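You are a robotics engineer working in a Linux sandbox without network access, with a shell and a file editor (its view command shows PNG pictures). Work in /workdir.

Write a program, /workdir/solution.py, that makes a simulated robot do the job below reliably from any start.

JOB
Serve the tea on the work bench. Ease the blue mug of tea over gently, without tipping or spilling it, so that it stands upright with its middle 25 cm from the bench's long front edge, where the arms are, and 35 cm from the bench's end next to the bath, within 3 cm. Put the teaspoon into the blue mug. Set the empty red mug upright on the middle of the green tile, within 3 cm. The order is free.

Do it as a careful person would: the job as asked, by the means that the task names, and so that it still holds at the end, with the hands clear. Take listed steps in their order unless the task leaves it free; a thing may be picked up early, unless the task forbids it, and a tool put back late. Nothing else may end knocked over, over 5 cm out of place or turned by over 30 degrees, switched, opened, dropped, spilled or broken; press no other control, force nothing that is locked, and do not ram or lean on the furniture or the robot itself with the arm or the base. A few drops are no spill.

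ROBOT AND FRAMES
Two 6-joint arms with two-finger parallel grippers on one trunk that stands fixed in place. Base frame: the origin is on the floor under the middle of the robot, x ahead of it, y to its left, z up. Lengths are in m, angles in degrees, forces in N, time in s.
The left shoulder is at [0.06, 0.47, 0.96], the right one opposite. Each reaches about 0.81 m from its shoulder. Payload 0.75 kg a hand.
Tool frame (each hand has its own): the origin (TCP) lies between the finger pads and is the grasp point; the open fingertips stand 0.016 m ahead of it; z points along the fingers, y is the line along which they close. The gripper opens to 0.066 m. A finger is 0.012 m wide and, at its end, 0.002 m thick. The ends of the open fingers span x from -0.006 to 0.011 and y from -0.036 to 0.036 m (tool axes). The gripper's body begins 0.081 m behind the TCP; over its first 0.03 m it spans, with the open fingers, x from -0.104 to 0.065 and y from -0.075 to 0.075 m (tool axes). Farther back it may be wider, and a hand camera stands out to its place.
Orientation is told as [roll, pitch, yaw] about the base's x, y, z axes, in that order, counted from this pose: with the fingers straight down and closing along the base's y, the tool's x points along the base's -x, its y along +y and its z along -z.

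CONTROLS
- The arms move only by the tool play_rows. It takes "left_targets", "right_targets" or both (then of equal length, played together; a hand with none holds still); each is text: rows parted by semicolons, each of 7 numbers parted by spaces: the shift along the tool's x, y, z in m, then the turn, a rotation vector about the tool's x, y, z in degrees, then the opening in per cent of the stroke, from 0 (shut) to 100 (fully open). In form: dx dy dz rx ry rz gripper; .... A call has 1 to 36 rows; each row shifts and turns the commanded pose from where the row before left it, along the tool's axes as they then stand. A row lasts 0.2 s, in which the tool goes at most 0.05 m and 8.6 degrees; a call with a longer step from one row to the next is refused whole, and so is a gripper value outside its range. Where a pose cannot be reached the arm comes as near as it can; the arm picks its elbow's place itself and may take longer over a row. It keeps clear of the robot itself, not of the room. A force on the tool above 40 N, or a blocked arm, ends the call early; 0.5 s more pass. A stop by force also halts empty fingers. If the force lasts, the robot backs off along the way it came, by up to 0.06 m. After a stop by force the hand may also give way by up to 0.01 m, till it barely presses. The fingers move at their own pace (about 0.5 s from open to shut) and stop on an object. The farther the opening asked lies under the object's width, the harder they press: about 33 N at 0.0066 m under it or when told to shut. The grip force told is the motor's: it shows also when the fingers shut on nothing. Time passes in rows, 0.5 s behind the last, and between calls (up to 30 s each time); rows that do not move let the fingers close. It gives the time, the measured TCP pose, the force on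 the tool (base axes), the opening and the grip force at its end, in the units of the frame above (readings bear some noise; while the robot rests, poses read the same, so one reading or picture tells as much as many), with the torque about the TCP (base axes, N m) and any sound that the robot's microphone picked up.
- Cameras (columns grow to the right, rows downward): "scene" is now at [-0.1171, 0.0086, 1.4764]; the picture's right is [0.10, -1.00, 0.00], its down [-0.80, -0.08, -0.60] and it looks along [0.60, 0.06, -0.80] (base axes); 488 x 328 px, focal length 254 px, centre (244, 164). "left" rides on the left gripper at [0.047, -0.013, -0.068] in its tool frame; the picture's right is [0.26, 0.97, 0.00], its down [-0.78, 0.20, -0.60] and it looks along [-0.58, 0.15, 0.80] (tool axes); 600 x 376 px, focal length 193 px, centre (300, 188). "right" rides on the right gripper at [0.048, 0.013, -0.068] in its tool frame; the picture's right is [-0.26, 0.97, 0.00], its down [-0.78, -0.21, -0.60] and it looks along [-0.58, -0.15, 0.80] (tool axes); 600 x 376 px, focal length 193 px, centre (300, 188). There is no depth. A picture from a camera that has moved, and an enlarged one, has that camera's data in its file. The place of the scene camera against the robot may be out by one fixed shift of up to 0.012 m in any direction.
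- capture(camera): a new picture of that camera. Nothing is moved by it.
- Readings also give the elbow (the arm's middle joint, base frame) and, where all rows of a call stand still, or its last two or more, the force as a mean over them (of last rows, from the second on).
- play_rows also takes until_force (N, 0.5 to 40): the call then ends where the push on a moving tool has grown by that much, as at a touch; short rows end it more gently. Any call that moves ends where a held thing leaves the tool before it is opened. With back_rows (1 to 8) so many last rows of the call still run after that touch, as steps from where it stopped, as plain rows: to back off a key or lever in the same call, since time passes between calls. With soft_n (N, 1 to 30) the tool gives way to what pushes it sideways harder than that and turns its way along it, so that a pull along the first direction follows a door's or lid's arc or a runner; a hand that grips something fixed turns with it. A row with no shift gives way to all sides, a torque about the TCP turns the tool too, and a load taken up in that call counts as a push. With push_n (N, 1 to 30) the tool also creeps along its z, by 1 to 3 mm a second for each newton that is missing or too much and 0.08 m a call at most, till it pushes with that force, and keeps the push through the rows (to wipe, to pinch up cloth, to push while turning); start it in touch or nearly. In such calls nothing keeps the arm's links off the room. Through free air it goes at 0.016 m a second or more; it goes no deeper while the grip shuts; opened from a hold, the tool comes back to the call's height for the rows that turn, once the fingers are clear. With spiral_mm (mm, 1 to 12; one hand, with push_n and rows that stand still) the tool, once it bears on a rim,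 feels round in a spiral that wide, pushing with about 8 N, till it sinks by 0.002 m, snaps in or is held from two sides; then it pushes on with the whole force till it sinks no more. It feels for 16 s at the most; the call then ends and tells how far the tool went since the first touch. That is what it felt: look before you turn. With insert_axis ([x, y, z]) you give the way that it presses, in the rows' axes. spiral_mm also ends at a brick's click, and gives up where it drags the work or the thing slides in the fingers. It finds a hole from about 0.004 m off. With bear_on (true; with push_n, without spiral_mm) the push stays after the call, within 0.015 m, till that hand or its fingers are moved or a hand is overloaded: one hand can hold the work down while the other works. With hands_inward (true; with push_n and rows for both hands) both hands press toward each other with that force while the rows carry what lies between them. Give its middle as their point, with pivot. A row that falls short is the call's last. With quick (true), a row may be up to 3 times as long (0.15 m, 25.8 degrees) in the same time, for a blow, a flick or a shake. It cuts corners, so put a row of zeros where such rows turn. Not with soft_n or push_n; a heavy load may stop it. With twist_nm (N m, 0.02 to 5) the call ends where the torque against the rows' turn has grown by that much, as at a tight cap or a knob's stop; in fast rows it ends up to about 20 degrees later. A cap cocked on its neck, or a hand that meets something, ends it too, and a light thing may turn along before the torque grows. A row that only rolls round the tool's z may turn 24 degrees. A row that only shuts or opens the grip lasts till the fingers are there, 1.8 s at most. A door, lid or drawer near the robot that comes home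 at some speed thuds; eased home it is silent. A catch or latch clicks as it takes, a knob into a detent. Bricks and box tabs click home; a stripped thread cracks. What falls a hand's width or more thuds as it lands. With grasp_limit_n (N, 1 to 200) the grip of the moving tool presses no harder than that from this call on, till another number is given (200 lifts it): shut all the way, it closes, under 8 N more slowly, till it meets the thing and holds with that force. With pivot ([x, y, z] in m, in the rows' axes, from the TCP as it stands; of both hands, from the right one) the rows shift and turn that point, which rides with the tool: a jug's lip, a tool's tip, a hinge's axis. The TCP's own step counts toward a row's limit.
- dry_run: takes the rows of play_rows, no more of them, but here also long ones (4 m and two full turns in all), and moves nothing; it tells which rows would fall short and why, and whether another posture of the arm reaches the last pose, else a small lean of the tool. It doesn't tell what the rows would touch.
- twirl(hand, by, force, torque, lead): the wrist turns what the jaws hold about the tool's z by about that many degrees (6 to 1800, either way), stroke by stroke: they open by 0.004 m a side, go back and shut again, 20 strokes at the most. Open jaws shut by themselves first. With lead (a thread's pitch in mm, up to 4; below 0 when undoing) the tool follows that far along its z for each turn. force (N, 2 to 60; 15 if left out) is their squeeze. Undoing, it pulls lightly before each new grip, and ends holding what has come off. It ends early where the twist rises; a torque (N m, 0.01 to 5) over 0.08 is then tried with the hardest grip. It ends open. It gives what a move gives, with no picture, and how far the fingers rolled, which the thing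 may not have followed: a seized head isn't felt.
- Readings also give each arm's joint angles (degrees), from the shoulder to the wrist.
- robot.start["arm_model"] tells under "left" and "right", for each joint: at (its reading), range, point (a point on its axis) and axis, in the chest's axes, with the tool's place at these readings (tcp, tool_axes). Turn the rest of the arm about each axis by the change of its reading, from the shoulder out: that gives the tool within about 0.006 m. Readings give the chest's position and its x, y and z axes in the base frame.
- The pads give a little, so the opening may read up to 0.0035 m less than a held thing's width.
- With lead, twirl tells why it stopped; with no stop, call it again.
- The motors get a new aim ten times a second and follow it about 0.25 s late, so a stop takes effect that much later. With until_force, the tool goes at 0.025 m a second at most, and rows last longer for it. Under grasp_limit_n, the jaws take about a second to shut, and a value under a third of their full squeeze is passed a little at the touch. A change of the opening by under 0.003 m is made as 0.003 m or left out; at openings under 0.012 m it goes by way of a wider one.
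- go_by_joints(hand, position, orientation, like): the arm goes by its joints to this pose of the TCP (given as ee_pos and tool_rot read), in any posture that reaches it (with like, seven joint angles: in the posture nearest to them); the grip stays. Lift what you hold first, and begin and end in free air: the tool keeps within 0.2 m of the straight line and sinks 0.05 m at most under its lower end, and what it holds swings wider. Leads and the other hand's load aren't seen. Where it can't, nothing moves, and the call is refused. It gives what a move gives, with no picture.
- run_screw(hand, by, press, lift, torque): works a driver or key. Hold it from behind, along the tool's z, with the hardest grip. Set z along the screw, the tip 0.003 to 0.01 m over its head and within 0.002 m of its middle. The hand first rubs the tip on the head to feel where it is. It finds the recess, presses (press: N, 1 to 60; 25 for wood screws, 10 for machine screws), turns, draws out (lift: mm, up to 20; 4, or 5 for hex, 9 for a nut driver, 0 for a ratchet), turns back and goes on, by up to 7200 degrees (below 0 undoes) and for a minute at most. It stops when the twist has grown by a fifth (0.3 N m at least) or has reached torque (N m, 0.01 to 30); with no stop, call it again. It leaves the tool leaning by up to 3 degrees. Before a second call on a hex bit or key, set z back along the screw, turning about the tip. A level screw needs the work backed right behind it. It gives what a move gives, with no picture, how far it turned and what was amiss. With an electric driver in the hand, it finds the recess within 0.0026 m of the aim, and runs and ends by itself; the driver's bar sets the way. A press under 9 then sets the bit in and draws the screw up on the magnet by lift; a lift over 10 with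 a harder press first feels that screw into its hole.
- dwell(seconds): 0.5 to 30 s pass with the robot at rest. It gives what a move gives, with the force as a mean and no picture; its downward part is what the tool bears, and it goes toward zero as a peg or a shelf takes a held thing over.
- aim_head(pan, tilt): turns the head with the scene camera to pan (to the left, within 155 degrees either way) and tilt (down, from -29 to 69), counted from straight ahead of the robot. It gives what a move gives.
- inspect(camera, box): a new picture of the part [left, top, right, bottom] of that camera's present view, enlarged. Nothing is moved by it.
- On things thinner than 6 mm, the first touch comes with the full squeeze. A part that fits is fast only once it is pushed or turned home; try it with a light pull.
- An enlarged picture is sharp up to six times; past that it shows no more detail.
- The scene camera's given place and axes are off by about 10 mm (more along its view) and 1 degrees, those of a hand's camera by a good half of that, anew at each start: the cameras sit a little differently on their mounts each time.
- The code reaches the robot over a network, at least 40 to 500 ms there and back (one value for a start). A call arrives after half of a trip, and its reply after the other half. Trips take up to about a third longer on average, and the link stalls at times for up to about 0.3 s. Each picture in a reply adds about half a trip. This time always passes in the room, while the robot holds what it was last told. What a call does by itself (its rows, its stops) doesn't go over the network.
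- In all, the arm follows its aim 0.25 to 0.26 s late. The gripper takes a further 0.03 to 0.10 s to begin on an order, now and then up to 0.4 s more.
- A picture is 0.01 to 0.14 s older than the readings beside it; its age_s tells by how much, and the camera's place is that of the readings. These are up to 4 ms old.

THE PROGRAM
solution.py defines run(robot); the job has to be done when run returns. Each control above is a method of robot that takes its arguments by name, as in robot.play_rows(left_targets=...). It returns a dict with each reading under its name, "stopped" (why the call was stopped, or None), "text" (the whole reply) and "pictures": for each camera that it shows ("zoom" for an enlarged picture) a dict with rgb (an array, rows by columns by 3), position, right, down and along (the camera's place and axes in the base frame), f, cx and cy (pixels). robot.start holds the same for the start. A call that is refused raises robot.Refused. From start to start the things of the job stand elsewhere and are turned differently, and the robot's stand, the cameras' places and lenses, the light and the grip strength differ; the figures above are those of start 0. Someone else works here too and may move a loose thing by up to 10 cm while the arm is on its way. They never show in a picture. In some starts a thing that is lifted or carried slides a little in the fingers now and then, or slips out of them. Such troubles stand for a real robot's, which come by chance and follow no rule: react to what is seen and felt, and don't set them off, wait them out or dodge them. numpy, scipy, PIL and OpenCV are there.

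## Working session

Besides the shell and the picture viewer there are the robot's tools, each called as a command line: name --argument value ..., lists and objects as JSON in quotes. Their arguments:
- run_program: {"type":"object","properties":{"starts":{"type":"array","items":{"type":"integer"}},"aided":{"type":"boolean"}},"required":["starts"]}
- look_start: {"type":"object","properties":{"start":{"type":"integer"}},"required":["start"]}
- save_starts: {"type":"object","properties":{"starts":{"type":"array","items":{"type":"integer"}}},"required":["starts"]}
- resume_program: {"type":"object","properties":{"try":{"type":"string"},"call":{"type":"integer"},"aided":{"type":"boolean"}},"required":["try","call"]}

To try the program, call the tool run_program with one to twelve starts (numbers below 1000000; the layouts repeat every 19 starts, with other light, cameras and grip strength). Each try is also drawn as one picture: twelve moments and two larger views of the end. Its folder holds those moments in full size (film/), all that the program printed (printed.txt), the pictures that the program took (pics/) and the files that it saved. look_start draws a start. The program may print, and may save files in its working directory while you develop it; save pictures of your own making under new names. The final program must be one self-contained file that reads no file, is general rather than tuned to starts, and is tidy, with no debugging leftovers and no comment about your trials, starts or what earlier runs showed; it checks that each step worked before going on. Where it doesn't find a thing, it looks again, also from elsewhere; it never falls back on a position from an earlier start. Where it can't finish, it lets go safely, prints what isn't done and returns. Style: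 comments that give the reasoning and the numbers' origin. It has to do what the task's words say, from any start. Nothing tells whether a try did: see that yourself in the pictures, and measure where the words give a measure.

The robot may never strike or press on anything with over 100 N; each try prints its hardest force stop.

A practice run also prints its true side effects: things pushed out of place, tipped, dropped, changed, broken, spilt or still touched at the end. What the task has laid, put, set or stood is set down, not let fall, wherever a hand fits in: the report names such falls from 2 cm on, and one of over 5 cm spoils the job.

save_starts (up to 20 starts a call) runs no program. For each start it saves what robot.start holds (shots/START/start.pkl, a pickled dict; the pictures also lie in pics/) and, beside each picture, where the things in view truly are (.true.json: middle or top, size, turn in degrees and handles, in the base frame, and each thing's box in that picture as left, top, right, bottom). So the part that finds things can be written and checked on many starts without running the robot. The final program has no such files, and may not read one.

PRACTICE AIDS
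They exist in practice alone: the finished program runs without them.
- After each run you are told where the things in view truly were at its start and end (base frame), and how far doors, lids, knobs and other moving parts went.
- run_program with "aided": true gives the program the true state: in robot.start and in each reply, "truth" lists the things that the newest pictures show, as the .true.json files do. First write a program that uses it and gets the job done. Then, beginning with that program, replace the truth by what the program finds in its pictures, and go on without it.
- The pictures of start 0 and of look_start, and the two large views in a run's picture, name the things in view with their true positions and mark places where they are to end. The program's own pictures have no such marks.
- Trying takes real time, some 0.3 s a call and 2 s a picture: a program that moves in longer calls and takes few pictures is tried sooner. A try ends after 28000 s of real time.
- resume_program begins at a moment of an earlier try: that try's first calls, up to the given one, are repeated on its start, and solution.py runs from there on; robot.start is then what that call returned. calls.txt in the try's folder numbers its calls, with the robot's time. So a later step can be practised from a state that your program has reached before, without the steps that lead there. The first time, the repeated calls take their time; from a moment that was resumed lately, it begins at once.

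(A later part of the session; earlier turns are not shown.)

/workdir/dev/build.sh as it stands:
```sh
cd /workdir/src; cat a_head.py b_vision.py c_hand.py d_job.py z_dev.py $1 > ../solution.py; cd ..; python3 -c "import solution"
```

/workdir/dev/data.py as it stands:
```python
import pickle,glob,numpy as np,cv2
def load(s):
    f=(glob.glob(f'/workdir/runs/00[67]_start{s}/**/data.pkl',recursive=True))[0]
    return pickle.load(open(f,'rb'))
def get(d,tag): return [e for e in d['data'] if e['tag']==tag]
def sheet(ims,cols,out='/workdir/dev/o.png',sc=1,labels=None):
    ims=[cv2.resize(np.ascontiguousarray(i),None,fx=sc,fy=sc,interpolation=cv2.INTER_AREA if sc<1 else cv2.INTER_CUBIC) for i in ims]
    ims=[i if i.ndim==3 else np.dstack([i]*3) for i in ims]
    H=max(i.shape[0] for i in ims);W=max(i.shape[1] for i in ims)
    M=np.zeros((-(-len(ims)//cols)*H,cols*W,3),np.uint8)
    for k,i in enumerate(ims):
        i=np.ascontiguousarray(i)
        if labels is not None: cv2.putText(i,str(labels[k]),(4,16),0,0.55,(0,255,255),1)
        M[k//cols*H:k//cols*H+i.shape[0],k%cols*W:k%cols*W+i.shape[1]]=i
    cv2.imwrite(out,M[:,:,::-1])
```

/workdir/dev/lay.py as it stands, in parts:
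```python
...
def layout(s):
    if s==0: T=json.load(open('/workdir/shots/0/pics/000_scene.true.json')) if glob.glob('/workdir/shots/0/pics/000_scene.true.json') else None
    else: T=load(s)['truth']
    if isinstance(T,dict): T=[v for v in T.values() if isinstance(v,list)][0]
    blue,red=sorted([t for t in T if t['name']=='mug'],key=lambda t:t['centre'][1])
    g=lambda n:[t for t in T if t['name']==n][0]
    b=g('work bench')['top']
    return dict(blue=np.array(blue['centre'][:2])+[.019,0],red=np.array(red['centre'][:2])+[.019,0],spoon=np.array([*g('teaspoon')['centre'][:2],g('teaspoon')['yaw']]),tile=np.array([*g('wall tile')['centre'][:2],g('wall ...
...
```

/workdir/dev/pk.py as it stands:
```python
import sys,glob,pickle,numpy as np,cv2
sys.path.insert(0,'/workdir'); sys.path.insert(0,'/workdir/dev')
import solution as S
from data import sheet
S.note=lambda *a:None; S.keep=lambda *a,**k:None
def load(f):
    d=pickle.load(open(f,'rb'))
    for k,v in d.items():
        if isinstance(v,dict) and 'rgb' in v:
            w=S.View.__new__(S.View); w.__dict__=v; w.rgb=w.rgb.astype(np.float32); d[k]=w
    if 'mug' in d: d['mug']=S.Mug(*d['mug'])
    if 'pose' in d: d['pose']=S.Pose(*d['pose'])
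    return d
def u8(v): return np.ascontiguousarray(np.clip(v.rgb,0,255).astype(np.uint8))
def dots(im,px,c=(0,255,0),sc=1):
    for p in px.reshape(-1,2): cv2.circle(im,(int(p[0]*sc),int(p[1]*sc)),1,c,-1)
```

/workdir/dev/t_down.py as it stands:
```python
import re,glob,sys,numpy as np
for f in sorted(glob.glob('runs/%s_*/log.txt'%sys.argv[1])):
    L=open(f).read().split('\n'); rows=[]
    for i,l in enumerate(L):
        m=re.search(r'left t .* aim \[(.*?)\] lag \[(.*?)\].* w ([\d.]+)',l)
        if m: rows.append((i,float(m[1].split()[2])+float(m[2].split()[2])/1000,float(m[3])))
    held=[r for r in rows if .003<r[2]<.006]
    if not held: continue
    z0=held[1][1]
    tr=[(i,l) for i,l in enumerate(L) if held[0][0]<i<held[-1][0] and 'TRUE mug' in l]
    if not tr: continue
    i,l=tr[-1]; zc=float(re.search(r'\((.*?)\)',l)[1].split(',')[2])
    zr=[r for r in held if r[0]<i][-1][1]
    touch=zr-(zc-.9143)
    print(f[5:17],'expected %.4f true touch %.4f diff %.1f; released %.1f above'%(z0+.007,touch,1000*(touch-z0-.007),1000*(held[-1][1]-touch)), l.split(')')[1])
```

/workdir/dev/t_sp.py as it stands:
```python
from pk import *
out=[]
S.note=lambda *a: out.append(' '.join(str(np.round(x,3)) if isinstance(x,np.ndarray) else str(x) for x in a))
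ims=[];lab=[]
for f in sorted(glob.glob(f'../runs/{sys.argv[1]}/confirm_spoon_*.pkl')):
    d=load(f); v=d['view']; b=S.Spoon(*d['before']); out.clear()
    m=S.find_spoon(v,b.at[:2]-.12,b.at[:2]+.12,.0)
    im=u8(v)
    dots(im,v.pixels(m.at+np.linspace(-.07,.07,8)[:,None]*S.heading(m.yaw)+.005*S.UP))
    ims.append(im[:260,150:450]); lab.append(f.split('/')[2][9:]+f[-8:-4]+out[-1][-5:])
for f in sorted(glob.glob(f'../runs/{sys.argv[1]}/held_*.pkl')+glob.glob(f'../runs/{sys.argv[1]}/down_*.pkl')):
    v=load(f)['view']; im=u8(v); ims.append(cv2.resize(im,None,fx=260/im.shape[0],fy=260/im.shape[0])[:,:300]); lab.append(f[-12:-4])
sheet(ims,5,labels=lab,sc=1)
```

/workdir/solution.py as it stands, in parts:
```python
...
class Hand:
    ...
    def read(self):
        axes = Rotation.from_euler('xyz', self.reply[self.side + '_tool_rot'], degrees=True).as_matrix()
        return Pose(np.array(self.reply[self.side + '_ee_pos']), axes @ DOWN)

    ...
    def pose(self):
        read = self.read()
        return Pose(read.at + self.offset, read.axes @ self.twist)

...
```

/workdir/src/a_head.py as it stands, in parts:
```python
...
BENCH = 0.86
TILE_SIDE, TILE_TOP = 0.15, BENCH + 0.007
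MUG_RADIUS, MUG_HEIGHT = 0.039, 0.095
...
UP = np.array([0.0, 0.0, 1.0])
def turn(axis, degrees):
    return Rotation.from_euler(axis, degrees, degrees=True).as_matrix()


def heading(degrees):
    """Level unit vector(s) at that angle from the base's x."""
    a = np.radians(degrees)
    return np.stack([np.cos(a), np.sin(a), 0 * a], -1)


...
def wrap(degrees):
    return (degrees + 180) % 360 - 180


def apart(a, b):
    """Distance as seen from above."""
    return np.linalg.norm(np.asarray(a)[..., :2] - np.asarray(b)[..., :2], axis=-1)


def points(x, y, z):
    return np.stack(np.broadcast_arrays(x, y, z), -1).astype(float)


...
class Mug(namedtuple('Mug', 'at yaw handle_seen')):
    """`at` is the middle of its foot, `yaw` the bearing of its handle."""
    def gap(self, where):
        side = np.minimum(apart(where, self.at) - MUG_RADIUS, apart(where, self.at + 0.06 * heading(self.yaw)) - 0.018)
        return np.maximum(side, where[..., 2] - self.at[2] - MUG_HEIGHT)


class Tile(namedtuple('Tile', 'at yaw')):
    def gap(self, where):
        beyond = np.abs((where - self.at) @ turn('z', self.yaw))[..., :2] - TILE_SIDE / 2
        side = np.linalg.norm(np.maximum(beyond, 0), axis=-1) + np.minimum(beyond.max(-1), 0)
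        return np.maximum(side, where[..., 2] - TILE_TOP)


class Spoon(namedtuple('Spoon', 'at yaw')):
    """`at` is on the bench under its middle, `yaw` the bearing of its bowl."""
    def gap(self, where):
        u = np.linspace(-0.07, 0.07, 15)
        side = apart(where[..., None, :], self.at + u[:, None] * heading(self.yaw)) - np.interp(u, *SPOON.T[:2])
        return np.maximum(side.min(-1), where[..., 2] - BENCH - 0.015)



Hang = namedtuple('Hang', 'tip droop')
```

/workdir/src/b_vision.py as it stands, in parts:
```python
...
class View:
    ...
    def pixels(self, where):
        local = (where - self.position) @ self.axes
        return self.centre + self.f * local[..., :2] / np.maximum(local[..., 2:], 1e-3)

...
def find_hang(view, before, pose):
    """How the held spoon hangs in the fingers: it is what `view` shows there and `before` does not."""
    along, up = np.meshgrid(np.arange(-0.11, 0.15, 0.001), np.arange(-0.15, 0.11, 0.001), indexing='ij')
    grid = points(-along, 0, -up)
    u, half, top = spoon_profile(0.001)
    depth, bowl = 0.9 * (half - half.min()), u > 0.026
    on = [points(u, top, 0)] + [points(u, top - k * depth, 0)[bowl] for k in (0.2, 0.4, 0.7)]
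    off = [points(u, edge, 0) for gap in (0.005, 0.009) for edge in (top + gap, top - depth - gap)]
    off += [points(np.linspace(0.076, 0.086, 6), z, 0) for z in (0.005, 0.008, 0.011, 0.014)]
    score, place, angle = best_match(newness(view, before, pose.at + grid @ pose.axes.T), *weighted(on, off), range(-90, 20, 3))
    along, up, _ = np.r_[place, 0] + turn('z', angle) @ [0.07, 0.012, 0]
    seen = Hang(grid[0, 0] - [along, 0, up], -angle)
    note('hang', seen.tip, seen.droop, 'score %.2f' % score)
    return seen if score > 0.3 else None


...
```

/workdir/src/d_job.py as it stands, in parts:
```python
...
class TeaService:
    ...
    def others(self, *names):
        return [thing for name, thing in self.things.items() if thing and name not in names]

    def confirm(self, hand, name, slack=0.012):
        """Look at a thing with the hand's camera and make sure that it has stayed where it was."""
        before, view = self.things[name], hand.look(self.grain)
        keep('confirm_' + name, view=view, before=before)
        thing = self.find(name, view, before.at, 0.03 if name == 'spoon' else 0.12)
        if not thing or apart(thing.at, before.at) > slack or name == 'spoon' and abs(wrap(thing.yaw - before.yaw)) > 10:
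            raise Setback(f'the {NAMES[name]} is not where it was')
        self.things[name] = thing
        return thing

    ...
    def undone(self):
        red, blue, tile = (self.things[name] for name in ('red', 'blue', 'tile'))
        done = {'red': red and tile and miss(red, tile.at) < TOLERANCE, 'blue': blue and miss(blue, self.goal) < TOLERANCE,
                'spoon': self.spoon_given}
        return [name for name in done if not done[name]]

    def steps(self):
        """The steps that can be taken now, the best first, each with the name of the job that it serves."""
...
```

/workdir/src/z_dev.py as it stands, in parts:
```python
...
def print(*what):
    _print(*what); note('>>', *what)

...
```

run_program --starts '[12,13,14,15,17,18]' --aided true

```text
start 12: the program ran to its end; ended at 162 s after 124 calls; force stops 0; side effects: none; picture: runs/015_start12/film.png
truly, at the start (base frame, m): mug middle [0.444, -0.002, 0.907], turned 180.0 degrees; work bench top [0.59, 0.37, 0.86], turned -180.0 degrees; teaspoon middle [0.356, -0.269, 0.867], turned 5.0 degrees; mug middle [0.352, 0.139, 0.907], turned 180.0 degrees; wall tile middle [0.52, 0.2, 0.863], turned -180.0 degrees; roller wheel middle [0.485, -0.33, 0.881], turned to 0.0 degrees (shut 0.0, open 360.0)
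truly, at the end (base frame, m): mug middle [0.441, -0.132, 0.907], turned -176.0 degrees; work bench top [0.59, 0.37, 0.86], turned -180.0 degrees; teaspoon middle [0.472, -0.114, 0.93], turned -107.0 degrees; mug middle [0.517, 0.2, 0.914], turned -169.0 degrees; wall tile middle [0.52, 0.2, 0.863], turned -180.0 degrees; roller wheel middle [0.485, -0.33, 0.881], turned to 0.0 degrees (shut 0.0, open 360.0); levelling wedge middle [0.56, 0.495, 0.868], turned -180.0 degrees; stud finder middle [0.55, 0.64, 0.874], turned -90.0 degrees; carpenter's pencil middle [0.58, 0.54, 0.863], turned -180.0 degrees; seam roller middle [0.571, -0.342, 0.875], turned 180.0 degrees
truly, parts that move: roller wheel turns from 0 (shut) to 360 (open) degrees: 0 at the start, 0 to 0 on the way, 0 at the end; stud finder button slides from 0 (shut) to 3 (open) mm: -0 at the start, -0 to -0 on the way, -0 at the end; damp meter button slides from 0 (shut) to 3 (open) mm: -0 at the start, -0 to -0 on the way, -0 at the end; board screw 4 slides from 0 (shut) to 20 (open) mm: 0 at the start, 0 to 0 on the way, 0 at the end; sealant gun trigger turns from 0 (shut) to 19 (open) degrees: -0 at the start, -0 to -0 on the way, -0 at the end; sprayer pump slides from 0 (shut) to 55 (open) mm: -0 at the start, -0 to -0 on the way, -0 at the end
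Setback: the red mug is not where it was
The tea is served.

start 13: the program ran to its end; ended at 158 s after 108 calls; force stops 0; side effects: none; picture: runs/015_start13/film.png
truly, at the start (base frame, m): mug middle [0.348, -0.106, 0.907], turned 180.0 degrees; work bench top [0.59, 0.32, 0.86], turned 180.0 degrees; teaspoon middle [0.357, -0.32, 0.867], turned 80.0 degrees; mug middle [0.279, 0.161, 0.907], turned 180.0 degrees; wall tile middle [0.485, 0.073, 0.863], turned -102.0 degrees; roller wheel middle [0.485, -0.38, 0.881], turned to 0.0 degrees (shut 0.0, open 360.0); seam roller middle [0.571, -0.392, 0.875], turned 180.0 degrees; thread tape middle [0.64, 0.08, 0.868], turned 180.0 degrees
truly, at the end (base frame, m): mug middle [0.441, -0.184, 0.907], turned -178.0 degrees; work bench top [0.59, 0.32, 0.86], turned 180.0 degrees; teaspoon middle [0.472, -0.166, 0.93], turned -109.0 degrees; mug middle [0.478, 0.073, 0.914], turned -172.0 degrees; wall tile middle [0.485, 0.073, 0.863], turned -102.0 degrees; roller wheel middle [0.485, -0.38, 0.881], turned to 0.0 degrees (shut 0.0, open 360.0); levelling wedge middle [0.56, 0.445, 0.868], turned 180.0 degrees; stud finder middle [0.55, 0.59, 0.874], turned -90.0 degrees; carpenter's pencil middle [0.58, 0.49, 0.863], turned 180.0 degrees; damp meter middle [0.546, 0.69, 0.874], turned -90.0 degrees; seam roller middle [0.571, -0.392, 0.875], turned 180.0 degrees
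truly, parts that move: roller wheel turns from 0 (shut) to 360 (open) degrees: 0 at the start, 0 to 0 on the way, 0 at the end; stud finder button slides from 0 (shut) to 3 (open) mm: -0 at the start, -0 to -0 on the way, -0 at the end; damp meter button slides from 0 (shut) to 3 (open) mm: -0 at the start, -0 to -0 on the way, -0 at the end; sealant gun trigger turns from 0 (shut) to 19 (open) degrees: -0 at the start, -0 to -0 on the way, -0 at the end; sprayer pump slides from 0 (shut) to 55 (open) mm: -0 at the start, -0 to -0 on the way, -0 at the end
The tea is served.

start 14: the program ran to its end; ended at 246 s after 162 calls; force stops 0; side effects: none; picture: runs/015_start14/film.png
truly, at the start (base frame, m): mug middle [0.376, 0.053, 0.907], turned 180.0 degrees; work bench top [0.59, 0.37, 0.86], turned 180.0 degrees; teaspoon middle [0.298, -0.228, 0.867], turned 158.0 degrees; mug middle [0.337, 0.386, 0.907], turned 180.0 degrees; wall tile middle [0.52, 0.2, 0.863], turned 180.0 degrees; roller wheel middle [0.485, -0.33, 0.881], turned to 0.0 degrees (shut 0.0, open 360.0); thread tape middle [0.64, 0.13, 0.868], turned 180.0 degrees
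truly, at the end (base frame, m): mug middle [0.441, -0.131, 0.907], turned -179.0 degrees; work bench top [0.59, 0.37, 0.86], turned 180.0 degrees; teaspoon middle [0.468, -0.11, 0.931], turned -102.0 degrees; mug middle [0.52, 0.2, 0.914], turned -168.0 degrees; wall tile middle [0.52, 0.2, 0.863], turned 180.0 degrees; roller wheel middle [0.485, -0.33, 0.881], turned to 0.0 degrees (shut 0.0, open 360.0); levelling wedge middle [0.56, 0.495, 0.868], turned 180.0 degrees; stud finder button middle [0.542, 0.64, 0.891], slid to -0.0 (shut 0.0, open 0.003); carpenter's pencil middle [0.58, 0.54, 0.863], turned 180.0 degrees; stud finder middle [0.55, 0.64, 0.874], turned -90.0 degrees
truly, parts that move: roller wheel turns from 0 (shut) to 360 (open) degrees: 0 at the start, 0 to 0 on the way, 0 at the end; stud finder button slides from 0 (shut) to 3 (open) mm: -0 at the start, -0 to -0 on the way, -0 at the end; damp meter button slides from 0 (shut) to 3 (open) mm: -0 at the start, -0 to -0 on the way, -0 at the end; sealant gun trigger turns from 0 (shut) to 19 (open) degrees: -0 at the start, -0 to -0 on the way, -0 at the end; sprayer pump slides from 0 (shut) to 55 (open) mm: -0 at the start, -0 to -0 on the way, -0 at the end
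Setback: the red mug is not where it was
Setback: the teaspoon is not where it was
Setback: the teaspoon is not where it was
The tea is served.

start 15: the program ran to its end; ended at 140 s after 108 calls; force stops 0; side effects: none; picture: runs/015_start15/film.png
truly, at the start (base frame, m): mug middle [0.422, 0.098, 0.907], turned 180.0 degrees; work bench top [0.59, 0.42, 0.86], turned -180.0 degrees; teaspoon middle [0.323, -0.064, 0.867], turned -78.0 degrees; mug middle [0.335, 0.369, 0.907], turned 180.0 degrees; wall tile middle [0.449, 0.231, 0.863], turned 3.0 degrees; roller wheel middle [0.485, -0.28, 0.881], turned to 0.0 degrees (shut 0.0, open 360.0)
truly, at the end (base frame, m): mug middle [0.44, -0.078, 0.907], turned 163.0 degrees; work bench top [0.59, 0.42, 0.86], turned -180.0 degrees; teaspoon middle [0.481, -0.091, 0.933], turned 157.0 degrees; mug middle [0.443, 0.226, 0.914], turned 167.0 degrees; wall tile middle [0.449, 0.231, 0.863], turned 3.0 degrees; levelling wedge middle [0.56, 0.545, 0.868], turned -180.0 degrees; roller wheel middle [0.485, -0.28, 0.881], turned to 0.0 degrees (shut 0.0, open 360.0); carpenter's pencil middle [0.58, 0.59, 0.863], turned -180.0 degrees; stud finder middle [0.55, 0.69, 0.874], turned -90.0 degrees
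truly, parts that move: roller wheel turns from 0 (shut) to 360 (open) degrees: 0 at the start, 0 to 0 on the way, 0 at the end; stud finder button slides from 0 (shut) to 3 (open) mm: -0 at the start, -0 to -0 on the way, -0 at the end; damp meter button slides from 0 (shut) to 3 (open) mm: -0 at the start, -0 to -0 on the way, -0 at the end; sealant gun trigger turns from 0 (shut) to 19 (open) degrees: -0 at the start, -0 to -0 on the way, -0 at the end; sprayer pump slides from 0 (shut) to 55 (open) mm: -0 at the start, -0 to -0 on the way, -0 at the end
The tea is served.

start 17: the program ran to its end; ended at 157 s after 109 calls; force stops 0; side effects: none; picture: runs/015_start17/film.png
truly, at the start (base frame, m): mug middle [0.425, 0.013, 0.907], turned 180.0 degrees; work bench top [0.64, 0.37, 0.86], turned -180.0 degrees; teaspoon middle [0.395, -0.111, 0.867], turned 76.0 degrees; mug middle [0.391, 0.312, 0.907], turned 180.0 degrees; wall tile middle [0.514, 0.159, 0.863], turned -172.0 degrees; roller wheel middle [0.535, -0.33, 0.881], turned to 0.0 degrees (shut 0.0, open 360.0)
truly, at the end (base frame, m): mug middle [0.491, -0.131, 0.907], turned 176.0 degrees; work bench top [0.64, 0.37, 0.86], turned -180.0 degrees; teaspoon middle [0.516, -0.11, 0.931], turned -92.0 degrees; mug middle [0.514, 0.155, 0.914], turned 170.0 degrees; wall tile middle [0.514, 0.159, 0.863], turned -172.0 degrees; roller wheel middle [0.535, -0.33, 0.881], turned to 0.0 degrees (shut 0.0, open 360.0); stud finder button middle [0.592, 0.64, 0.891], slid to -0.0 (shut 0.0, open 0.003); levelling wedge middle [0.61, 0.495, 0.868], turned -180.0 degrees
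truly, parts that move: roller wheel turns from 0 (shut) to 360 (open) degrees: 0 at the start, 0 to 0 on the way, 0 at the end; stud finder button slides from 0 (shut) to 3 (open) mm: -0 at the start, -0 to -0 on the way, -0 at the end; sealant gun trigger turns from 0 (shut) to 19 (open) degrees: -0 at the start, -0 to -0 on the way, -0 at the end
The tea is served.

start 18: the program ran to its end; ended at 218 s after 126 calls; force stops 0; side effects: none; picture: runs/015_start18/film.png
truly, at the start (base frame, m): mug middle [0.395, -0.035, 0.907], turned 180.0 degrees; work bench top [0.59, 0.32, 0.86], turned 180.0 degrees; teaspoon middle [0.38, -0.327, 0.867], turned -103.0 degrees; mug middle [0.333, 0.314, 0.907], turned 180.0 degrees; wall tile middle [0.52, 0.15, 0.863], turned 180.0 degrees; roller wheel middle [0.485, -0.38, 0.881], turned to 0.0 degrees (shut 0.0, open 360.0)
truly, at the end (base frame, m): mug middle [0.439, -0.182, 0.907], turned -179.0 degrees; work bench top [0.59, 0.32, 0.86], turned 180.0 degrees; teaspoon middle [0.468, -0.169, 0.928], turned -112.0 degrees; mug middle [0.514, 0.144, 0.914], turned -171.0 degrees; wall tile middle [0.52, 0.15, 0.863], turned 180.0 degrees; roller wheel middle [0.485, -0.38, 0.881], turned to 0.0 degrees (shut 0.0, open 360.0); levelling wedge middle [0.56, 0.445, 0.868], turned 180.0 degrees; stud finder middle [0.55, 0.59, 0.874], turned -90.0 degrees; carpenter's pencil middle [0.58, 0.49, 0.863], turned 180.0 degrees; damp meter middle [0.546, 0.69, 0.874], turned -90.0 degrees; seam roller middle [0.571, -0.392, 0.875], turned 180.0 degrees
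truly, parts that move: roller wheel turns from 0 (shut) to 360 (open) degrees: 0 at the start, 0 to 0 on the way, 0 at the end; stud finder button slides from 0 (shut) to 3 (open) mm: -0 at the start, -0 to -0 on the way, -0 at the end; damp meter button slides from 0 (shut) to 3 (open) mm: -0 at the start, -0 to -0 on the way, -0 at the end; sealant gun trigger turns from 0 (shut) to 19 (open) degrees: -0 at the start, -0 to -0 on the way, -0 at the end; board screw 2 slides from 0 (shut) to 20 (open) mm: 0 at the start, 0 to 0 on the way, 0 at the end; sprayer pump slides from 0 (shut) to 55 (open) mm: -0 at the start, -0 to -0 on the way, -0 at the end; heat gun switch turns from 0 (shut) to 50 (open) degrees: -0 at the start, -0 to -0 on the way, -0 at the end
Setback: the red mug is not where it was
The tea is served.
```

```bash
cd /workdir; for s in 14 ; do echo == $s; grep -E "STATE|PLAN|>>|spoon in|hang|mount|   spoon \[|TRUE teasp|NO GRAIN" runs/015_start$s/log.txt | grep -v "rows aim" | cut -c1-140; done; python3 dev/t_down.py 015; grep -h "hang \[" runs/015*/log.txt; grep -h "spoon in" runs/015*/log.txt; grep -h "NO GRAIN\|SOUND" runs/015*/log.txt runs/014*/log.txt | sort | uniq -c
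```

```text
== 14
   TRUE teaspoon (0.298, -0.228, 0.867) 158.0 0 [0.86, 0.874]
   spoon [  0.2836  -0.2151 158.3388] score 0.80
   STATE ['red', 'blue', 'spoon'] red 0.262 blue 0.192
   mount [ 0.0023 -0.0085 -0.0047] score 0.95
   PLAN red left [-13.9562   1.      15.    ] gap 0.114 [0.5161 0.2109 0.867 ] -15.890409578264212 0
   >> Setback: the red mug is not where it was
   spoon [  0.2836  -0.2151 158.2707] score 0.80
   STATE ['red', 'blue', 'spoon'] red 0.265 blue 0.192
   PLAN red left [-32.0917   1.      15.    ] gap 0.114 [0.5164 0.2153 0.867 ] 2.2510132467835433 0
   spoon [  0.2836  -0.2152 158.3556] score 0.80
   STATE ['blue', 'spoon'] red 0.023 blue 0.192
   mount [-0.0038 -0.0015  0.0053] score 0.99
   PLAN blue right [-178.   45.] gap 0.052 [ 0.446  -0.1148  0.86  ] 0 0
   spoon [  0.2838  -0.2152 157.9578] score 0.81
   STATE ['spoon'] red 0.023 blue 0.014
   PLAN spoon right gap 0.037 (0, 18)
   spoon [  0.2878  -0.2163 157.4204] score 0.58
   spoon [  0.2876  -0.2163 157.5079] score 0.64
   spoon [  0.2808  -0.2125 156.5049] score 0.43
   >> Setback: the teaspoon is not where it was
   spoon [  0.2838  -0.215  157.9186] score 0.82
   STATE ['spoon'] red 0.023 blue 0.014
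   PLAN spoon right gap 0.037 (0, 18)
   spoon [  0.286   -0.2152 157.2694] score 0.59
   spoon [  0.2878  -0.2161 157.3175] score 0.62
   spoon [  0.2802  -0.2117 156.1156] score 0.41
   >> Setback: the teaspoon is not where it was
   spoon [  0.2837  -0.215  158.0934] score 0.82
   STATE ['spoon'] red 0.023 blue 0.014
   PLAN spoon right gap 0.037 (0, 18)
   spoon [  0.2879  -0.2161 157.389 ] score 0.57
   spoon [  0.2878  -0.2164 157.2865] score 0.61
   spoon [  0.2843  -0.2141 157.8345] score 0.41
   hang from Hang(tip=array([-0.0904, -0.    ,  0.034 ]), droop=np.float64(18.377775173453344))
   TRUE teaspoon (0.476, -0.124, 1.066) -96.0 81 [0.996, 1.136]
   TRUE teaspoon (0.476, -0.124, 1.065) -98.0 81 [0.995, 1.135]
   hang [-0.0903  0.      0.0362] 18 score 0.50
   TRUE teaspoon (0.466, -0.122, 0.943) -103.0 80 [0.873, 1.014]
   TRUE teaspoon (0.468, -0.11, 0.931) -102.0 69 [0.863, 0.999]
   spoon [ 0.582   0.1314 -1.2617] score 0.29
   spoon in score 0.67
   STATE [] red 0.023 blue 0.014
   >> The tea is served.
015_start12/ expected 0.9489 true touch 0.9495 diff 0.6; released -1.1 above  -170.0 1 [0.885, 0.982]
015_start13/ expected 0.9519 true touch 0.9507 diff -1.2; released -0.3 above  -173.0 0 [0.884, 0.98]
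015_start14/ expected 0.9486 true touch 0.9503 diff 1.7; released -1.1 above  -165.0 6 [0.877, 0.985]
015_start15/ expected 0.9472 true touch 0.9485 diff 1.3; released -0.2 above  169.0 3 [0.88, 0.983]
015_start17/ expected 0.9459 true touch 0.9489 diff 3.0; released -1.1 above  172.0 4 [0.88, 0.984]
015_start18/ expected 0.9478 true touch 0.9471 diff -0.7; released 1.0 above  -170.0 1 [0.885, 0.983]
   hang [-0.0857  0.      0.0339] 21 score 0.50
   hang [-0.0877  0.      0.0339] 21 score 0.53
   hang [-0.0903  0.      0.0362] 18 score 0.50
   hang [-0.129   0.     -0.0189] 9 score 0.26
   hang [-0.0823  0.      0.0342] 18 score 0.68
   hang [-0.087   0.      0.0188] 12 score 0.49
   spoon in score 0.77
   spoon in score 0.81
   spoon in score 0.67
   spoon in score 0.70
   spoon in score 0.76
   spoon in score 0.81
   spoon in score 0.59
   spoon in score 0.83
```

```bash
cd /workdir/dev; sed -i 's/S.find_spoon(v,b.at\[:2\]-.12,b.at\[:2\]+.12,.0)/S.find_spoon(v,b.at[:2]-.03,b.at[:2]+.03,.0)/' t_sp.py; python3 t_sp.py 015_start14
```

```text
(no output)
```

View /workdir/dev/o.png

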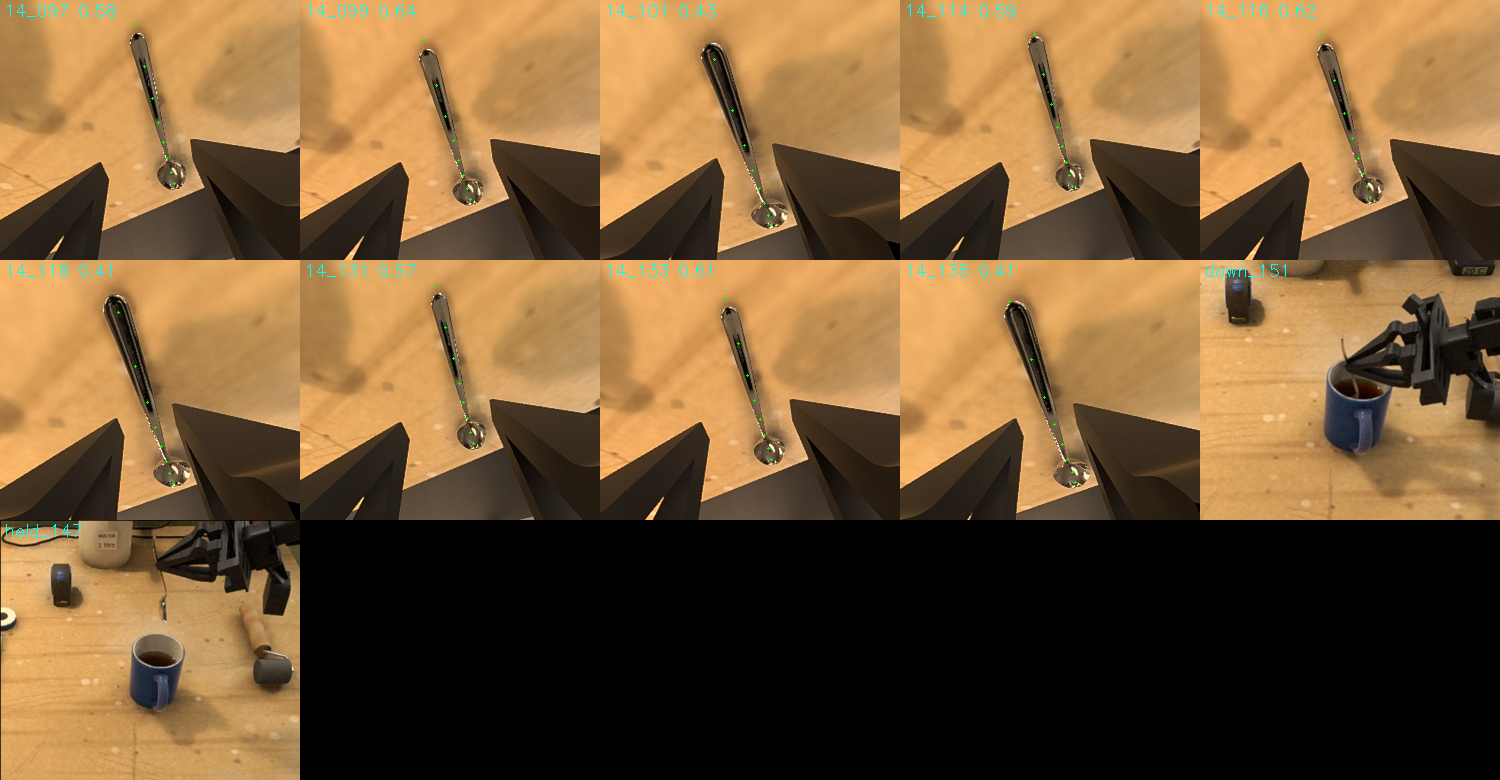

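```bash
cd /workdir/dev; cat > t_hang.py <<'E'
from pk import *
ims=[];lab=[]
out=[]
S.note=lambda *a: out.append(' '.join(str(np.round(x,3)) if isinstance(x,np.ndarray) else str(x) for x in a))
for f in sorted(glob.glob(f'../runs/{sys.argv[1]}/held_*.pkl')):
    d=load(f); v=d['view']; p=d['pose']; im=u8(v); t=v.pixels(p.at+p.axes@d['tip']); dots(im,t)
    n=int(f[-7:-4]); g=[x for x in sorted(glob.glob(f[:-12]+'survey_*.pkl')) if int(x[-7:-4])<n][-1]
    h=S.find_hang(v,load(g)['view'],p)
    ray=(p.at-v.position)/np.linalg.norm(p.at-v.position)
    print(f[8:],d['tip'].round(3),out[-1],'true tilt',d['truth'] and d['truth']['tilt'],'facing %.2f'%abs(ray@p.axes[:,1]))
    if h: dots(im,v.pixels(p.at+p.axes@h.tip),(255,0,0))
    c=t.astype(int); im=np.pad(im,((150,150),(150,150),(0,0)))[c[1]+20:c[1]+200,c[0]+90:c[0]+210]
    ims.append(im); lab.append(f.split('/')[2][9:])
sheet(ims,7,labels=lab,sc=1.6)
E
python3 t_hang.py '01[45]_*'; grep -E "PLAN|STATE" ../runs/015_start1[57]/log.txt | cut -c1-150
```

```text
014_start10/held_100.pkl [-0.089  0.     0.034] hang [-0.082  0.     0.036] 21 score 0.57 true tilt 81 facing 0.85
014_start11/held_109.pkl [-0.086 -0.     0.034] hang [-0.088  0.     0.036] 21 score 0.61 true tilt 82 facing 0.83
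014_start6/held_106.pkl [-0.091 -0.     0.033] hang [-0.085  0.     0.026] 3 score 0.59 true tilt 98 facing 0.83
014_start7/held_091.pkl [-0.087  0.     0.033] hang [-0.09   0.     0.036] 21 score 0.56 true tilt 81 facing 0.84
014_start8/held_119.pkl [-0.084 -0.     0.033] hang [-0.088  0.     0.036] 21 score 0.53 true tilt 82 facing 0.81
014_start9/held_112.pkl [-0.087  0.     0.032] hang [-0.09   0.     0.036] 21 score 0.60 true tilt 79 facing 0.84
015_start12/held_109.pkl [-0.091 -0.     0.033] hang [-0.086  0.     0.034] 21 score 0.50 true tilt 80 facing 0.85
015_start13/held_093.pkl [-0.086  0.     0.033] hang [-0.088  0.     0.034] 21 score 0.53 true tilt 81 facing 0.83
015_start14/held_147.pkl [-0.09  -0.     0.034] hang [-0.09   0.     0.036] 18 score 0.50 true tilt 81 facing 0.82
015_start15/held_063.pkl [-0.084 -0.     0.032] hang [-0.129  0.    -0.019] 9 score 0.26 true tilt 87 facing 0.25
015_start17/held_063.pkl [-0.082  0.     0.032] hang [-0.082  0.     0.034] 18 score 0.68 true tilt 84 facing 0.81
015_start18/held_111.pkl [-0.088  0.     0.016] hang [-0.087  0.     0.019] 12 score 0.48 true tilt 78 facing 0.84
../runs/015_start15/log.txt:   STATE ['red', 'blue', 'spoon'] red 0.180 blue 0.174
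../runs/015_start15/log.txt:   PLAN red left [-18.1022   1.      15.    ] gap 0.054 [0.4481 0.2374 0.867 ] -13.204437471255602 0
../runs/015_start15/log.txt:   STATE ['blue', 'spoon'] red 0.014 blue 0.174
../runs/015_start15/log.txt:   PLAN spoon left gap 0.036 (0, 18)
../runs/015_start15/log.txt:   STATE ['blue'] red 0.014 blue 0.174
../runs/015_start15/log.txt:   PLAN blue left [178.  45.] gap 0.032 [ 0.449  -0.0703  0.86  ] -15 0
../runs/015_start15/log.txt:   STATE [] red 0.014 blue 0.012
../runs/015_start17/log.txt:   STATE ['red', 'blue', 'spoon'] red 0.198 blue 0.156
../runs/015_start17/log.txt:   PLAN red left [-22.1797   1.      15.    ] gap 0.086 [0.52   0.1748 0.867 ] -10.888184345334196 0
../runs/015_start17/log.txt:   STATE ['blue', 'spoon'] red 0.020 blue 0.156
../runs/015_start17/log.txt:   PLAN spoon right gap 0.045 (0, 18)
../runs/015_start17/log.txt:   STATE ['blue'] red 0.020 blue 0.152
../runs/015_start17/log.txt:   PLAN blue right [172.  45.] gap 0.043 [ 0.5054 -0.111   0.86  ] 0 0
../runs/015_start17/log.txt:   STATE [] red 0.020 blue 0.014
```

View /workdir/dev/o.png

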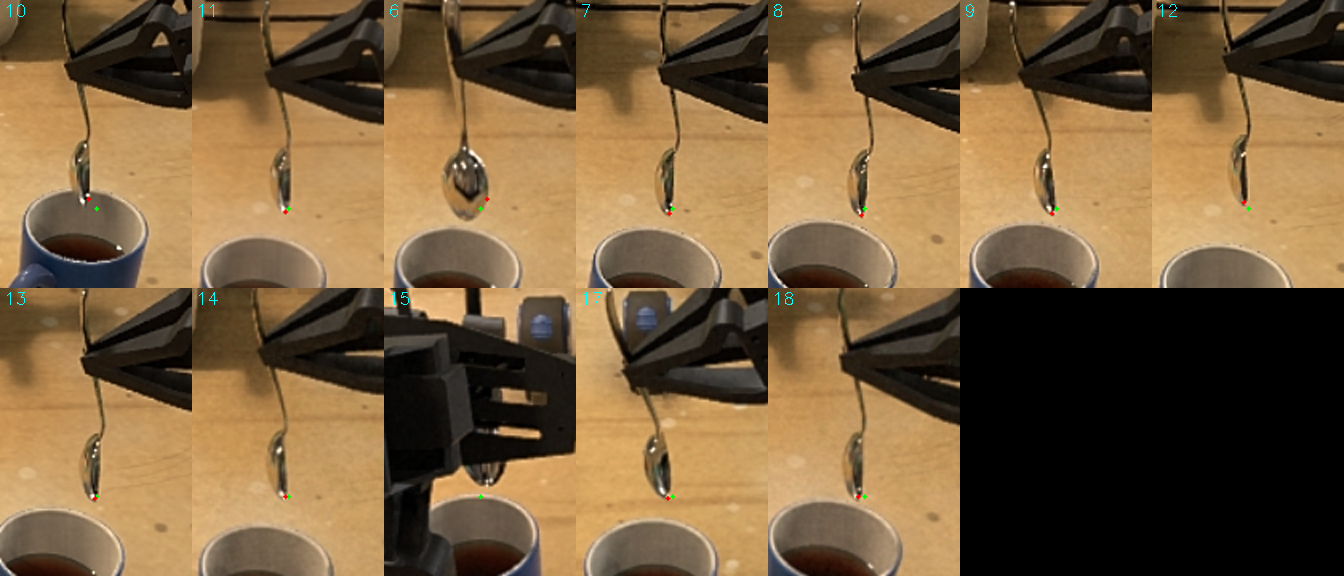

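```bash
cd /workdir/dev; cat lay.py | head -70; ls; ls ../shots | head -30
```

```text
from data import *
import json
def layout(s):
    if s==0: T=json.load(open('/workdir/shots/0/pics/000_scene.true.json')) if glob.glob('/workdir/shots/0/pics/000_scene.true.json') else None
    else: T=load(s)['truth']
    if isinstance(T,dict): T=[v for v in T.values() if isinstance(v,list)][0]
    blue,red=sorted([t for t in T if t['name']=='mug'],key=lambda t:t['centre'][1])
    g=lambda n:[t for t in T if t['name']==n][0]
    b=g('work bench')['top']
    return dict(blue=np.array(blue['centre'][:2])+[.019,0],red=np.array(red['centre'][:2])+[.019,0],spoon=np.array([*g('teaspoon')['centre'][:2],g('teaspoon')['yaw']]),tile=np.array([*g('wall tile')['centre'][:2],g('wall tile')['yaw']]),front=b[0]-.39,end=b[1]-.85,T=T)
if __name__=='__main__':
    ims=[]
    for s in range(19):
        try: L=layout(s)
        except Exception as e: print(s,e); continue
        im=np.full((300,480,3),255,np.uint8); P=lambda p:(int((.6-p[1])*400),int((.85-p[0])*400))
        cv2.line(im,P((L['front'],.6)),P((L['front'],L['end'])),(0,0,0)); cv2.line(im,P((.9,L['end'])),P((L['front'],L['end'])),(0,0,0))
        for t in L['T']:
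            if 'size' in t and 'centre' in t and t['name']!='mug':
                a=np.radians(t['yaw']); u=np.array([np.cos(a),np.sin(a)]); v=np.array([-u[1],u[0]]); c=np.array(t['centre'][:2])
                q=np.array([P(c+u*i*t['size'][0]/2+v*j*t['size'][1]/2) for i,j in((1,1),(1,-1),(-1,-1),(-1,1))]); cv2.polylines(im,[q],True,(0,160,0) if 'tile' in t['name'] else (90,90,90))
                if t['name']=='teaspoon': cv2.circle(im,P(c+u*.048),7,(0,0,0),-1)
            elif t['name']=='roller wheel': cv2.circle(im,P(t['centre']),11,(90,90,90),-1)
        G=np.array([L['front']+.25,L['end']+.35])
        cv2.circle(im,P(L['blue']),16,(0,0,255),-1); cv2.circle(im,P(L['red']),16,(255,0,0),-1); cv2.circle(im,P(G),16,(0,0,255),1); cv2.line(im,P(G),P(L['blue']),(0,0,255))
        cv2.putText(im,str(s),(5,290),0,.7,(0,0,0),2); cv2.rectangle(im,(0,0),(479,299),(0,0,0)); ims.append(im[40:])
    sheet(ims,4,sc=.85)
build.sh
cal.pkl
collect.py
data.py
e1.py
e2.py
e3.py
e4.py
e5.py
e6.py
e7.py
exp.sh
lay.py
lib0.py
m_a.png
m_b.png
m_c.png
mont.py
o.png
o2.png
pk.py
sum.sh
t1.py
t_conf.py
t_down.py
t_hang.py
t_in.py
t_in2.py
t_sp.py
tile.py
v1.py
v2.py
v3.py
v4.py
v5.py
vis0.py
0
1
10
11
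12
13
14
15
16
17
18
2
3
4
5
6
7
8
9
```

```bash
cd /workdir/src; python3 - <<'E'
s=open('a_head.py').read()
s=s.replace('''        return np.maximum(side, where[..., 2] - self.at[2] - MUG_HEIGHT)
''','''        return np.maximum(side, where[..., 2] - self.at[2] - MUG_HEIGHT)

    def strayed(self, before):
        return apart(self.at, before.at)
''')
s=s.replace('''        return np.maximum(side.min(-1), where[..., 2] - BENCH - 0.015)
''','''        return np.maximum(side.min(-1), where[..., 2] - BENCH - 0.015)

    def strayed(self, before):
        along, across, _ = np.abs((self.at - before.at) @ turn('z', before.yaw))
        return max(along / 2.5, across, 0.001 * abs(wrap(self.yaw - before.yaw)))
''')
open('a_head.py','w').write(s)
s=open('d_job.py').read()
s=s.replace("if not thing or apart(thing.at, before.at) > slack or name == 'spoon' and abs(wrap(thing.yaw - before.yaw)) > 10:","if not thing or thing.strayed(before) > slack:")
open('d_job.py','w').write(s)
s=open('b_vision.py').read()
s=s.replace('''    along, up = np.meshgrid(np.arange(-0.11''','''    sight = pose.at - view.position
    if abs(sight @ pose.axes[:, 1]) < 0.5 * np.linalg.norm(sight):
        return None
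    along, up = np.meshgrid(np.arange(-0.11''')
open('b_vision.py','w').write(s)
E
sh ../dev/build.sh; cd ../dev; cat > mc.py <<'E'
from pk import *
from lay import layout
from solution import *
S.note=lambda *a:None
class R: pass
R.start=pickle.load(open('/workdir/shots/1/start.pkl','rb'))
def body(name,t):
    if name=='spoon': return t.at+np.linspace(-.07,.07,8)[:,None]*heading(t.yaw),.012
    if name=='tile': return t.at+points(*np.meshgrid([-.075,0,.075],[-.075,0,.075]),0).reshape(-1,3)@turn('z',t.yaw).T*[1,1,0]-.005*UP,0
    return np.array([t.at,t.at+.035*heading(t.yaw)]),.04
def sim(s,who,rng,when):
    L=layout(s); J=TeaService(R); J.corner=np.array([L['front'],L['end']]); J.goal=points(*(J.corner+[.25,.35]),BENCH)
    P=lambda p,z=BENCH: points(p[0],p[1],z)
    J.things=dict(tile=Tile(P(L['tile'],TILE_TOP),L['tile'][2]),red=Mug(P(L['red']),180,1),blue=Mug(P(L['blue']),180,1),spoon=Spoon(P(L['spoon']),L['spoon'][2]))
    def move():
        for _ in range(100):
            t=J.things[who]
            n=t._replace(at=t.at+rng.uniform(.05,.1)*heading(rng.uniform(0,360)),yaw=t.yaw+rng.uniform(-1,1)*float(sys.argv[2]))
            b,r=body(who,n)
            if (b[:,:2]-r>J.corner+.01).all() and all(o.gap(b).min()-r>.012 for o in J.others(who)) and b[:,0].max()<L['front']+.41: J.things[who]=n; return
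    seq=[]; moved=who is None
    for _ in range(8):
        st=next(J.steps(),None)
        if not st: break
        f=st[1].func.__name__; plan=st[1].args[0]
        if not moved and ({'set_red':'red','ease_blue':'blue','give_spoon':'spoon'}[f]==who or who=='tile'):
            move(); moved=True; continue
        seq.append('%s:%s%d'%(f[-4:],plan.hand.side[0],1000*plan.gap))
        if f=='set_red': J.things['red']=Mug(plan.end,J.things['red'].yaw+plan.swing,1)
        elif f=='ease_blue': J.things['blue']=Mug(plan.end,J.things['blue'].yaw+plan.swing,1)
        else: J.things['spoon']=None; J.spoon_given=True
    return J,seq
if __name__=='__main__':
    bad=0;n=0
    for k in range(int(sys.argv[1])):
      for s in range(19):
        for who in sys.argv[3:]:
            rng=np.random.default_rng([k,s,len(who),ord(who[0])]); J,seq=sim(s,who,rng,0); n+=1
            if J.undone() or len(seq)>4:
                bad+=bool(J.undone()); print(k,s,who,J.undone(),seq,{a:(t.at[:2].round(3).tolist(),round(float(t.yaw))) for a,t in J.things.items() if t and (a==who or a in J.undone())},flush=True)
    print(bad,'of',n)
E
time (OMP_NUM_THREADS=1 python3 mc.py 3 15 red blue > a.txt & OMP_NUM_THREADS=1 python3 mc.py 3 15 spoon tile > b.txt; wait); cat a.txt b.txt
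```

```text
0 of 114
0 of 114
real	0m28.599s
user	0m54.843s
sys	0m0.728s
```

```bash
cd /workdir/dev; time (OMP_NUM_THREADS=1 python3 mc.py 12 20 spoon tile blue > a.txt & OMP_NUM_THREADS=1 python3 mc.py 3 180 blue red spoon > b.txt; wait); cut -c1-210 a.txt; echo; cut -c1-210 b.txt | tail -32
```

```text
Traceback (most recent call last):
  File "/workdir/dev/mc.py", line 40, in <module>
    bad+=bool(J.undone()); print(k,s,who,J.undone(),seq,{a:(t.at[:2].round(3).tolist(),round(float(t.yaw))) for a,t in J.things.items() if t and (a==who or a in J.undone())},flush=True)
                           ~~~~~^^^^^^^^^^^^^^^^^^^^^^^^^^^^^^^^^^^^^^^^^^^^^^^^^^^^^^^^^^^^^^^^^^^^^^^^^^^^^^^^^^^^^^^^^^^^^^^^^^^^^^^^^^^^^^^^^^^^^^^^^^^^^^^^^^^^^^^^^^^^^^^^^^^^^^^^^
TypeError: print() got an unexpected keyword argument 'flush'
Traceback (most recent call last):
  File "/workdir/dev/mc.py", line 40, in <module>
    bad+=bool(J.undone()); print(k,s,who,J.undone(),seq,{a:(t.at[:2].round(3).tolist(),round(float(t.yaw))) for a,t in J.things.items() if t and (a==who or a in J.undone())},flush=True)
                           ~~~~~^^^^^^^^^^^^^^^^^^^^^^^^^^^^^^^^^^^^^^^^^^^^^^^^^^^^^^^^^^^^^^^^^^^^^^^^^^^^^^^^^^^^^^^^^^^^^^^^^^^^^^^^^^^^^^^^^^^^^^^^^^^^^^^^^^^^^^^^^^^^^^^^^^^^^^^^^
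TypeError: print() got an unexpected keyword argument 'flush'

real	1m5.043s
user	1m3.714s
sys	0m0.744s
```

```bash
cd /workdir/dev; sed -i 's/,flush=True)/)/; s/^S.note=lambda \*a:None/S.note=lambda *a:None; print=S._print/' mc.py; time (OMP_NUM_THREADS=1 python3 mc.py 12 20 spoon tile blue > a.txt & OMP_NUM_THREADS=1 python3 mc.py 3 180 blue red spoon > b.txt; wait); cut -c1-210 a.txt; echo; cut -c1-170 b.txt | tail -32
```

```text
3 1 spoon [] ['_red:l72', 'blue:r51', 'blue:r14', 'poon:r21', 'blue:r122'] {}
3 4 spoon [] ['_red:l118', 'blue:l33', 'blue:l23', 'poon:r30', 'blue:l170'] {}
3 14 spoon [] ['_red:l115', 'blue:r51', 'blue:r15', 'poon:r29', 'blue:r167'] {}
4 14 spoon [] ['_red:l115', 'blue:r51', 'blue:r15', 'poon:r19', 'blue:r143'] {}
5 2 blue ['blue'] ['_red:l61', 'poon:l219'] {'blue': ([0.392, 0.27], 162)}
5 16 spoon [] ['_red:l211', 'blue:r51', 'blue:r14', 'poon:r24', 'blue:r212'] {}
7 1 spoon [] ['_red:l72', 'blue:r51', 'blue:r19', 'poon:r24', 'blue:r120'] {}
7 14 spoon [] ['_red:l115', 'blue:r51', 'blue:r15', 'poon:r35', 'blue:r153'] {}
8 1 spoon [] ['_red:l72', 'blue:r51', 'blue:r15', 'poon:r16', 'blue:r121'] {}
8 14 spoon [] ['_red:l115', 'blue:r51', 'blue:r15', 'poon:r23', 'blue:r143'] {}
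9 1 spoon [] ['_red:l72', 'blue:r51', 'blue:r43', 'poon:r35', 'blue:r103'] {}
9 4 spoon [] ['_red:l118', 'blue:l33', 'blue:r15', 'poon:r45', 'blue:r206'] {}
9 14 spoon [] ['_red:l115', 'blue:r51', 'blue:r15', 'poon:r25', 'blue:r175'] {}
10 1 spoon [] ['_red:l72', 'blue:r51', 'blue:r26', 'poon:r22', 'blue:r115'] {}
11 14 spoon [] ['_red:l115', 'blue:r51', 'blue:r15', 'poon:r29', 'blue:r166'] {}
1 of 684

0 0 blue ['blue'] ['_red:l92', 'poon:r135'] {'blue': ([0.399, 0.022], 352)}
0 5 spoon ['spoon'] ['_red:l47', 'blue:l45'] {'spoon': ([0.519, -0.193], 166)}
0 7 blue ['blue'] ['_red:l195', 'poon:r185'] {'blue': ([0.502, -0.078], 37)}
0 8 blue ['blue'] ['_red:l85', 'poon:r139'] {'blue': ([0.344, -0.044], 342)}
0 10 blue ['blue'] ['_red:l33', 'poon:r319'] {'blue': ([0.373, 0.114], 18)}
0 13 blue ['blue'] ['_red:l138', 'poon:r72'] {'blue': ([0.45, -0.15], 216)}
0 15 blue ['blue'] ['_red:l54', 'poon:l35'] {'blue': ([0.513, 0.083], 342)}
0 16 blue ['blue'] ['_red:l211', 'poon:r115'] {'blue': ([0.315, 0.087], 330)}
0 18 blue ['blue'] ['_red:l72', 'poon:r50'] {'blue': ([0.373, -0.104], 225)}
1 0 blue ['blue'] ['_red:l92', 'poon:r137'] {'blue': ([0.374, 0.046], 315)}
1 3 blue ['blue'] ['_red:l89', 'poon:r144'] {'blue': ([0.375, 0.006], 127)}
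1 7 blue ['blue'] ['_red:l195', 'blue:l95', 'blue:l92', 'blue:l103', 'poon:r77'] {'blue': ([0.484, -0.187], 122)}
1 8 blue ['blue'] ['_red:l85', 'poon:r139'] {'blue': ([0.481, -0.014], 314)}
1 10 blue ['blue'] ['_red:l33', 'poon:r281'] {'blue': ([0.512, 0.06], 282)}
1 12 blue ['blue'] ['_red:l85', 'poon:r200'] {'blue': ([0.39, 0.038], 358)}
1 13 blue ['blue'] ['_red:l138', 'poon:r188'] {'blue': ([0.407, -0.048], 340)}
1 15 blue ['blue'] ['_red:l54', 'poon:l35'] {'blue': ([0.408, 0.014], 7)}
1 17 blue ['blue'] ['_red:l49', 'poon:r43'] {'blue': ([0.503, 0.015], 313)}
1 18 blue ['blue'] ['_red:l72', 'poon:r82'] {'blue': ([0.424, -0.09], 19)}
2 2 blue ['blue'] ['_red:l61', 'poon:l160'] {'blue': ([0.362, 0.235], 294)}
2 3 blue ['blue'] ['_red:l89', 'poon:r199'] {'blue': ([0.36, 0.059], 128)}
2 6 blue ['blue'] ['_red:l67', 'poon:r175'] {'blue': ([0.429, -0.027], 307)}
2 7 blue ['blue'] ['_red:l195', 'poon:r168'] {'blue': ([0.499, -0.094], 31)}
2 8 blue ['blue'] ['_red:l85', 'poon:r139'] {'blue': ([0.486, -0.034], 31)}
2 9 blue ['blue'] ['_red:l89', 'poon:r235'] {'blue': ([0.409, 0.042], 60)}
2 11 spoon [] ['_red:l158', 'blue:r43', 'blue:r15', 'poon:r33', 'blue:r172'] {}
2 12 blue ['blue'] ['_red:l85', 'poon:r239'] {'blue': ([0.511, 0.02], 10)}
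2 17 spoon ['blue', 'spoon'] ['_red:l49', 'blue:r23'] {'blue': ([0.464, -0.03], 180), 'spoon': ([0.485, -0.095], 216)}
2 18 blue ['blue'] ['_red:l72', 'poon:r188'] {'blue': ([0.373, 0.023], 117)}
28 of 171
real	3m35.689s
user	4m29.116s
sys	0m2.821s
```

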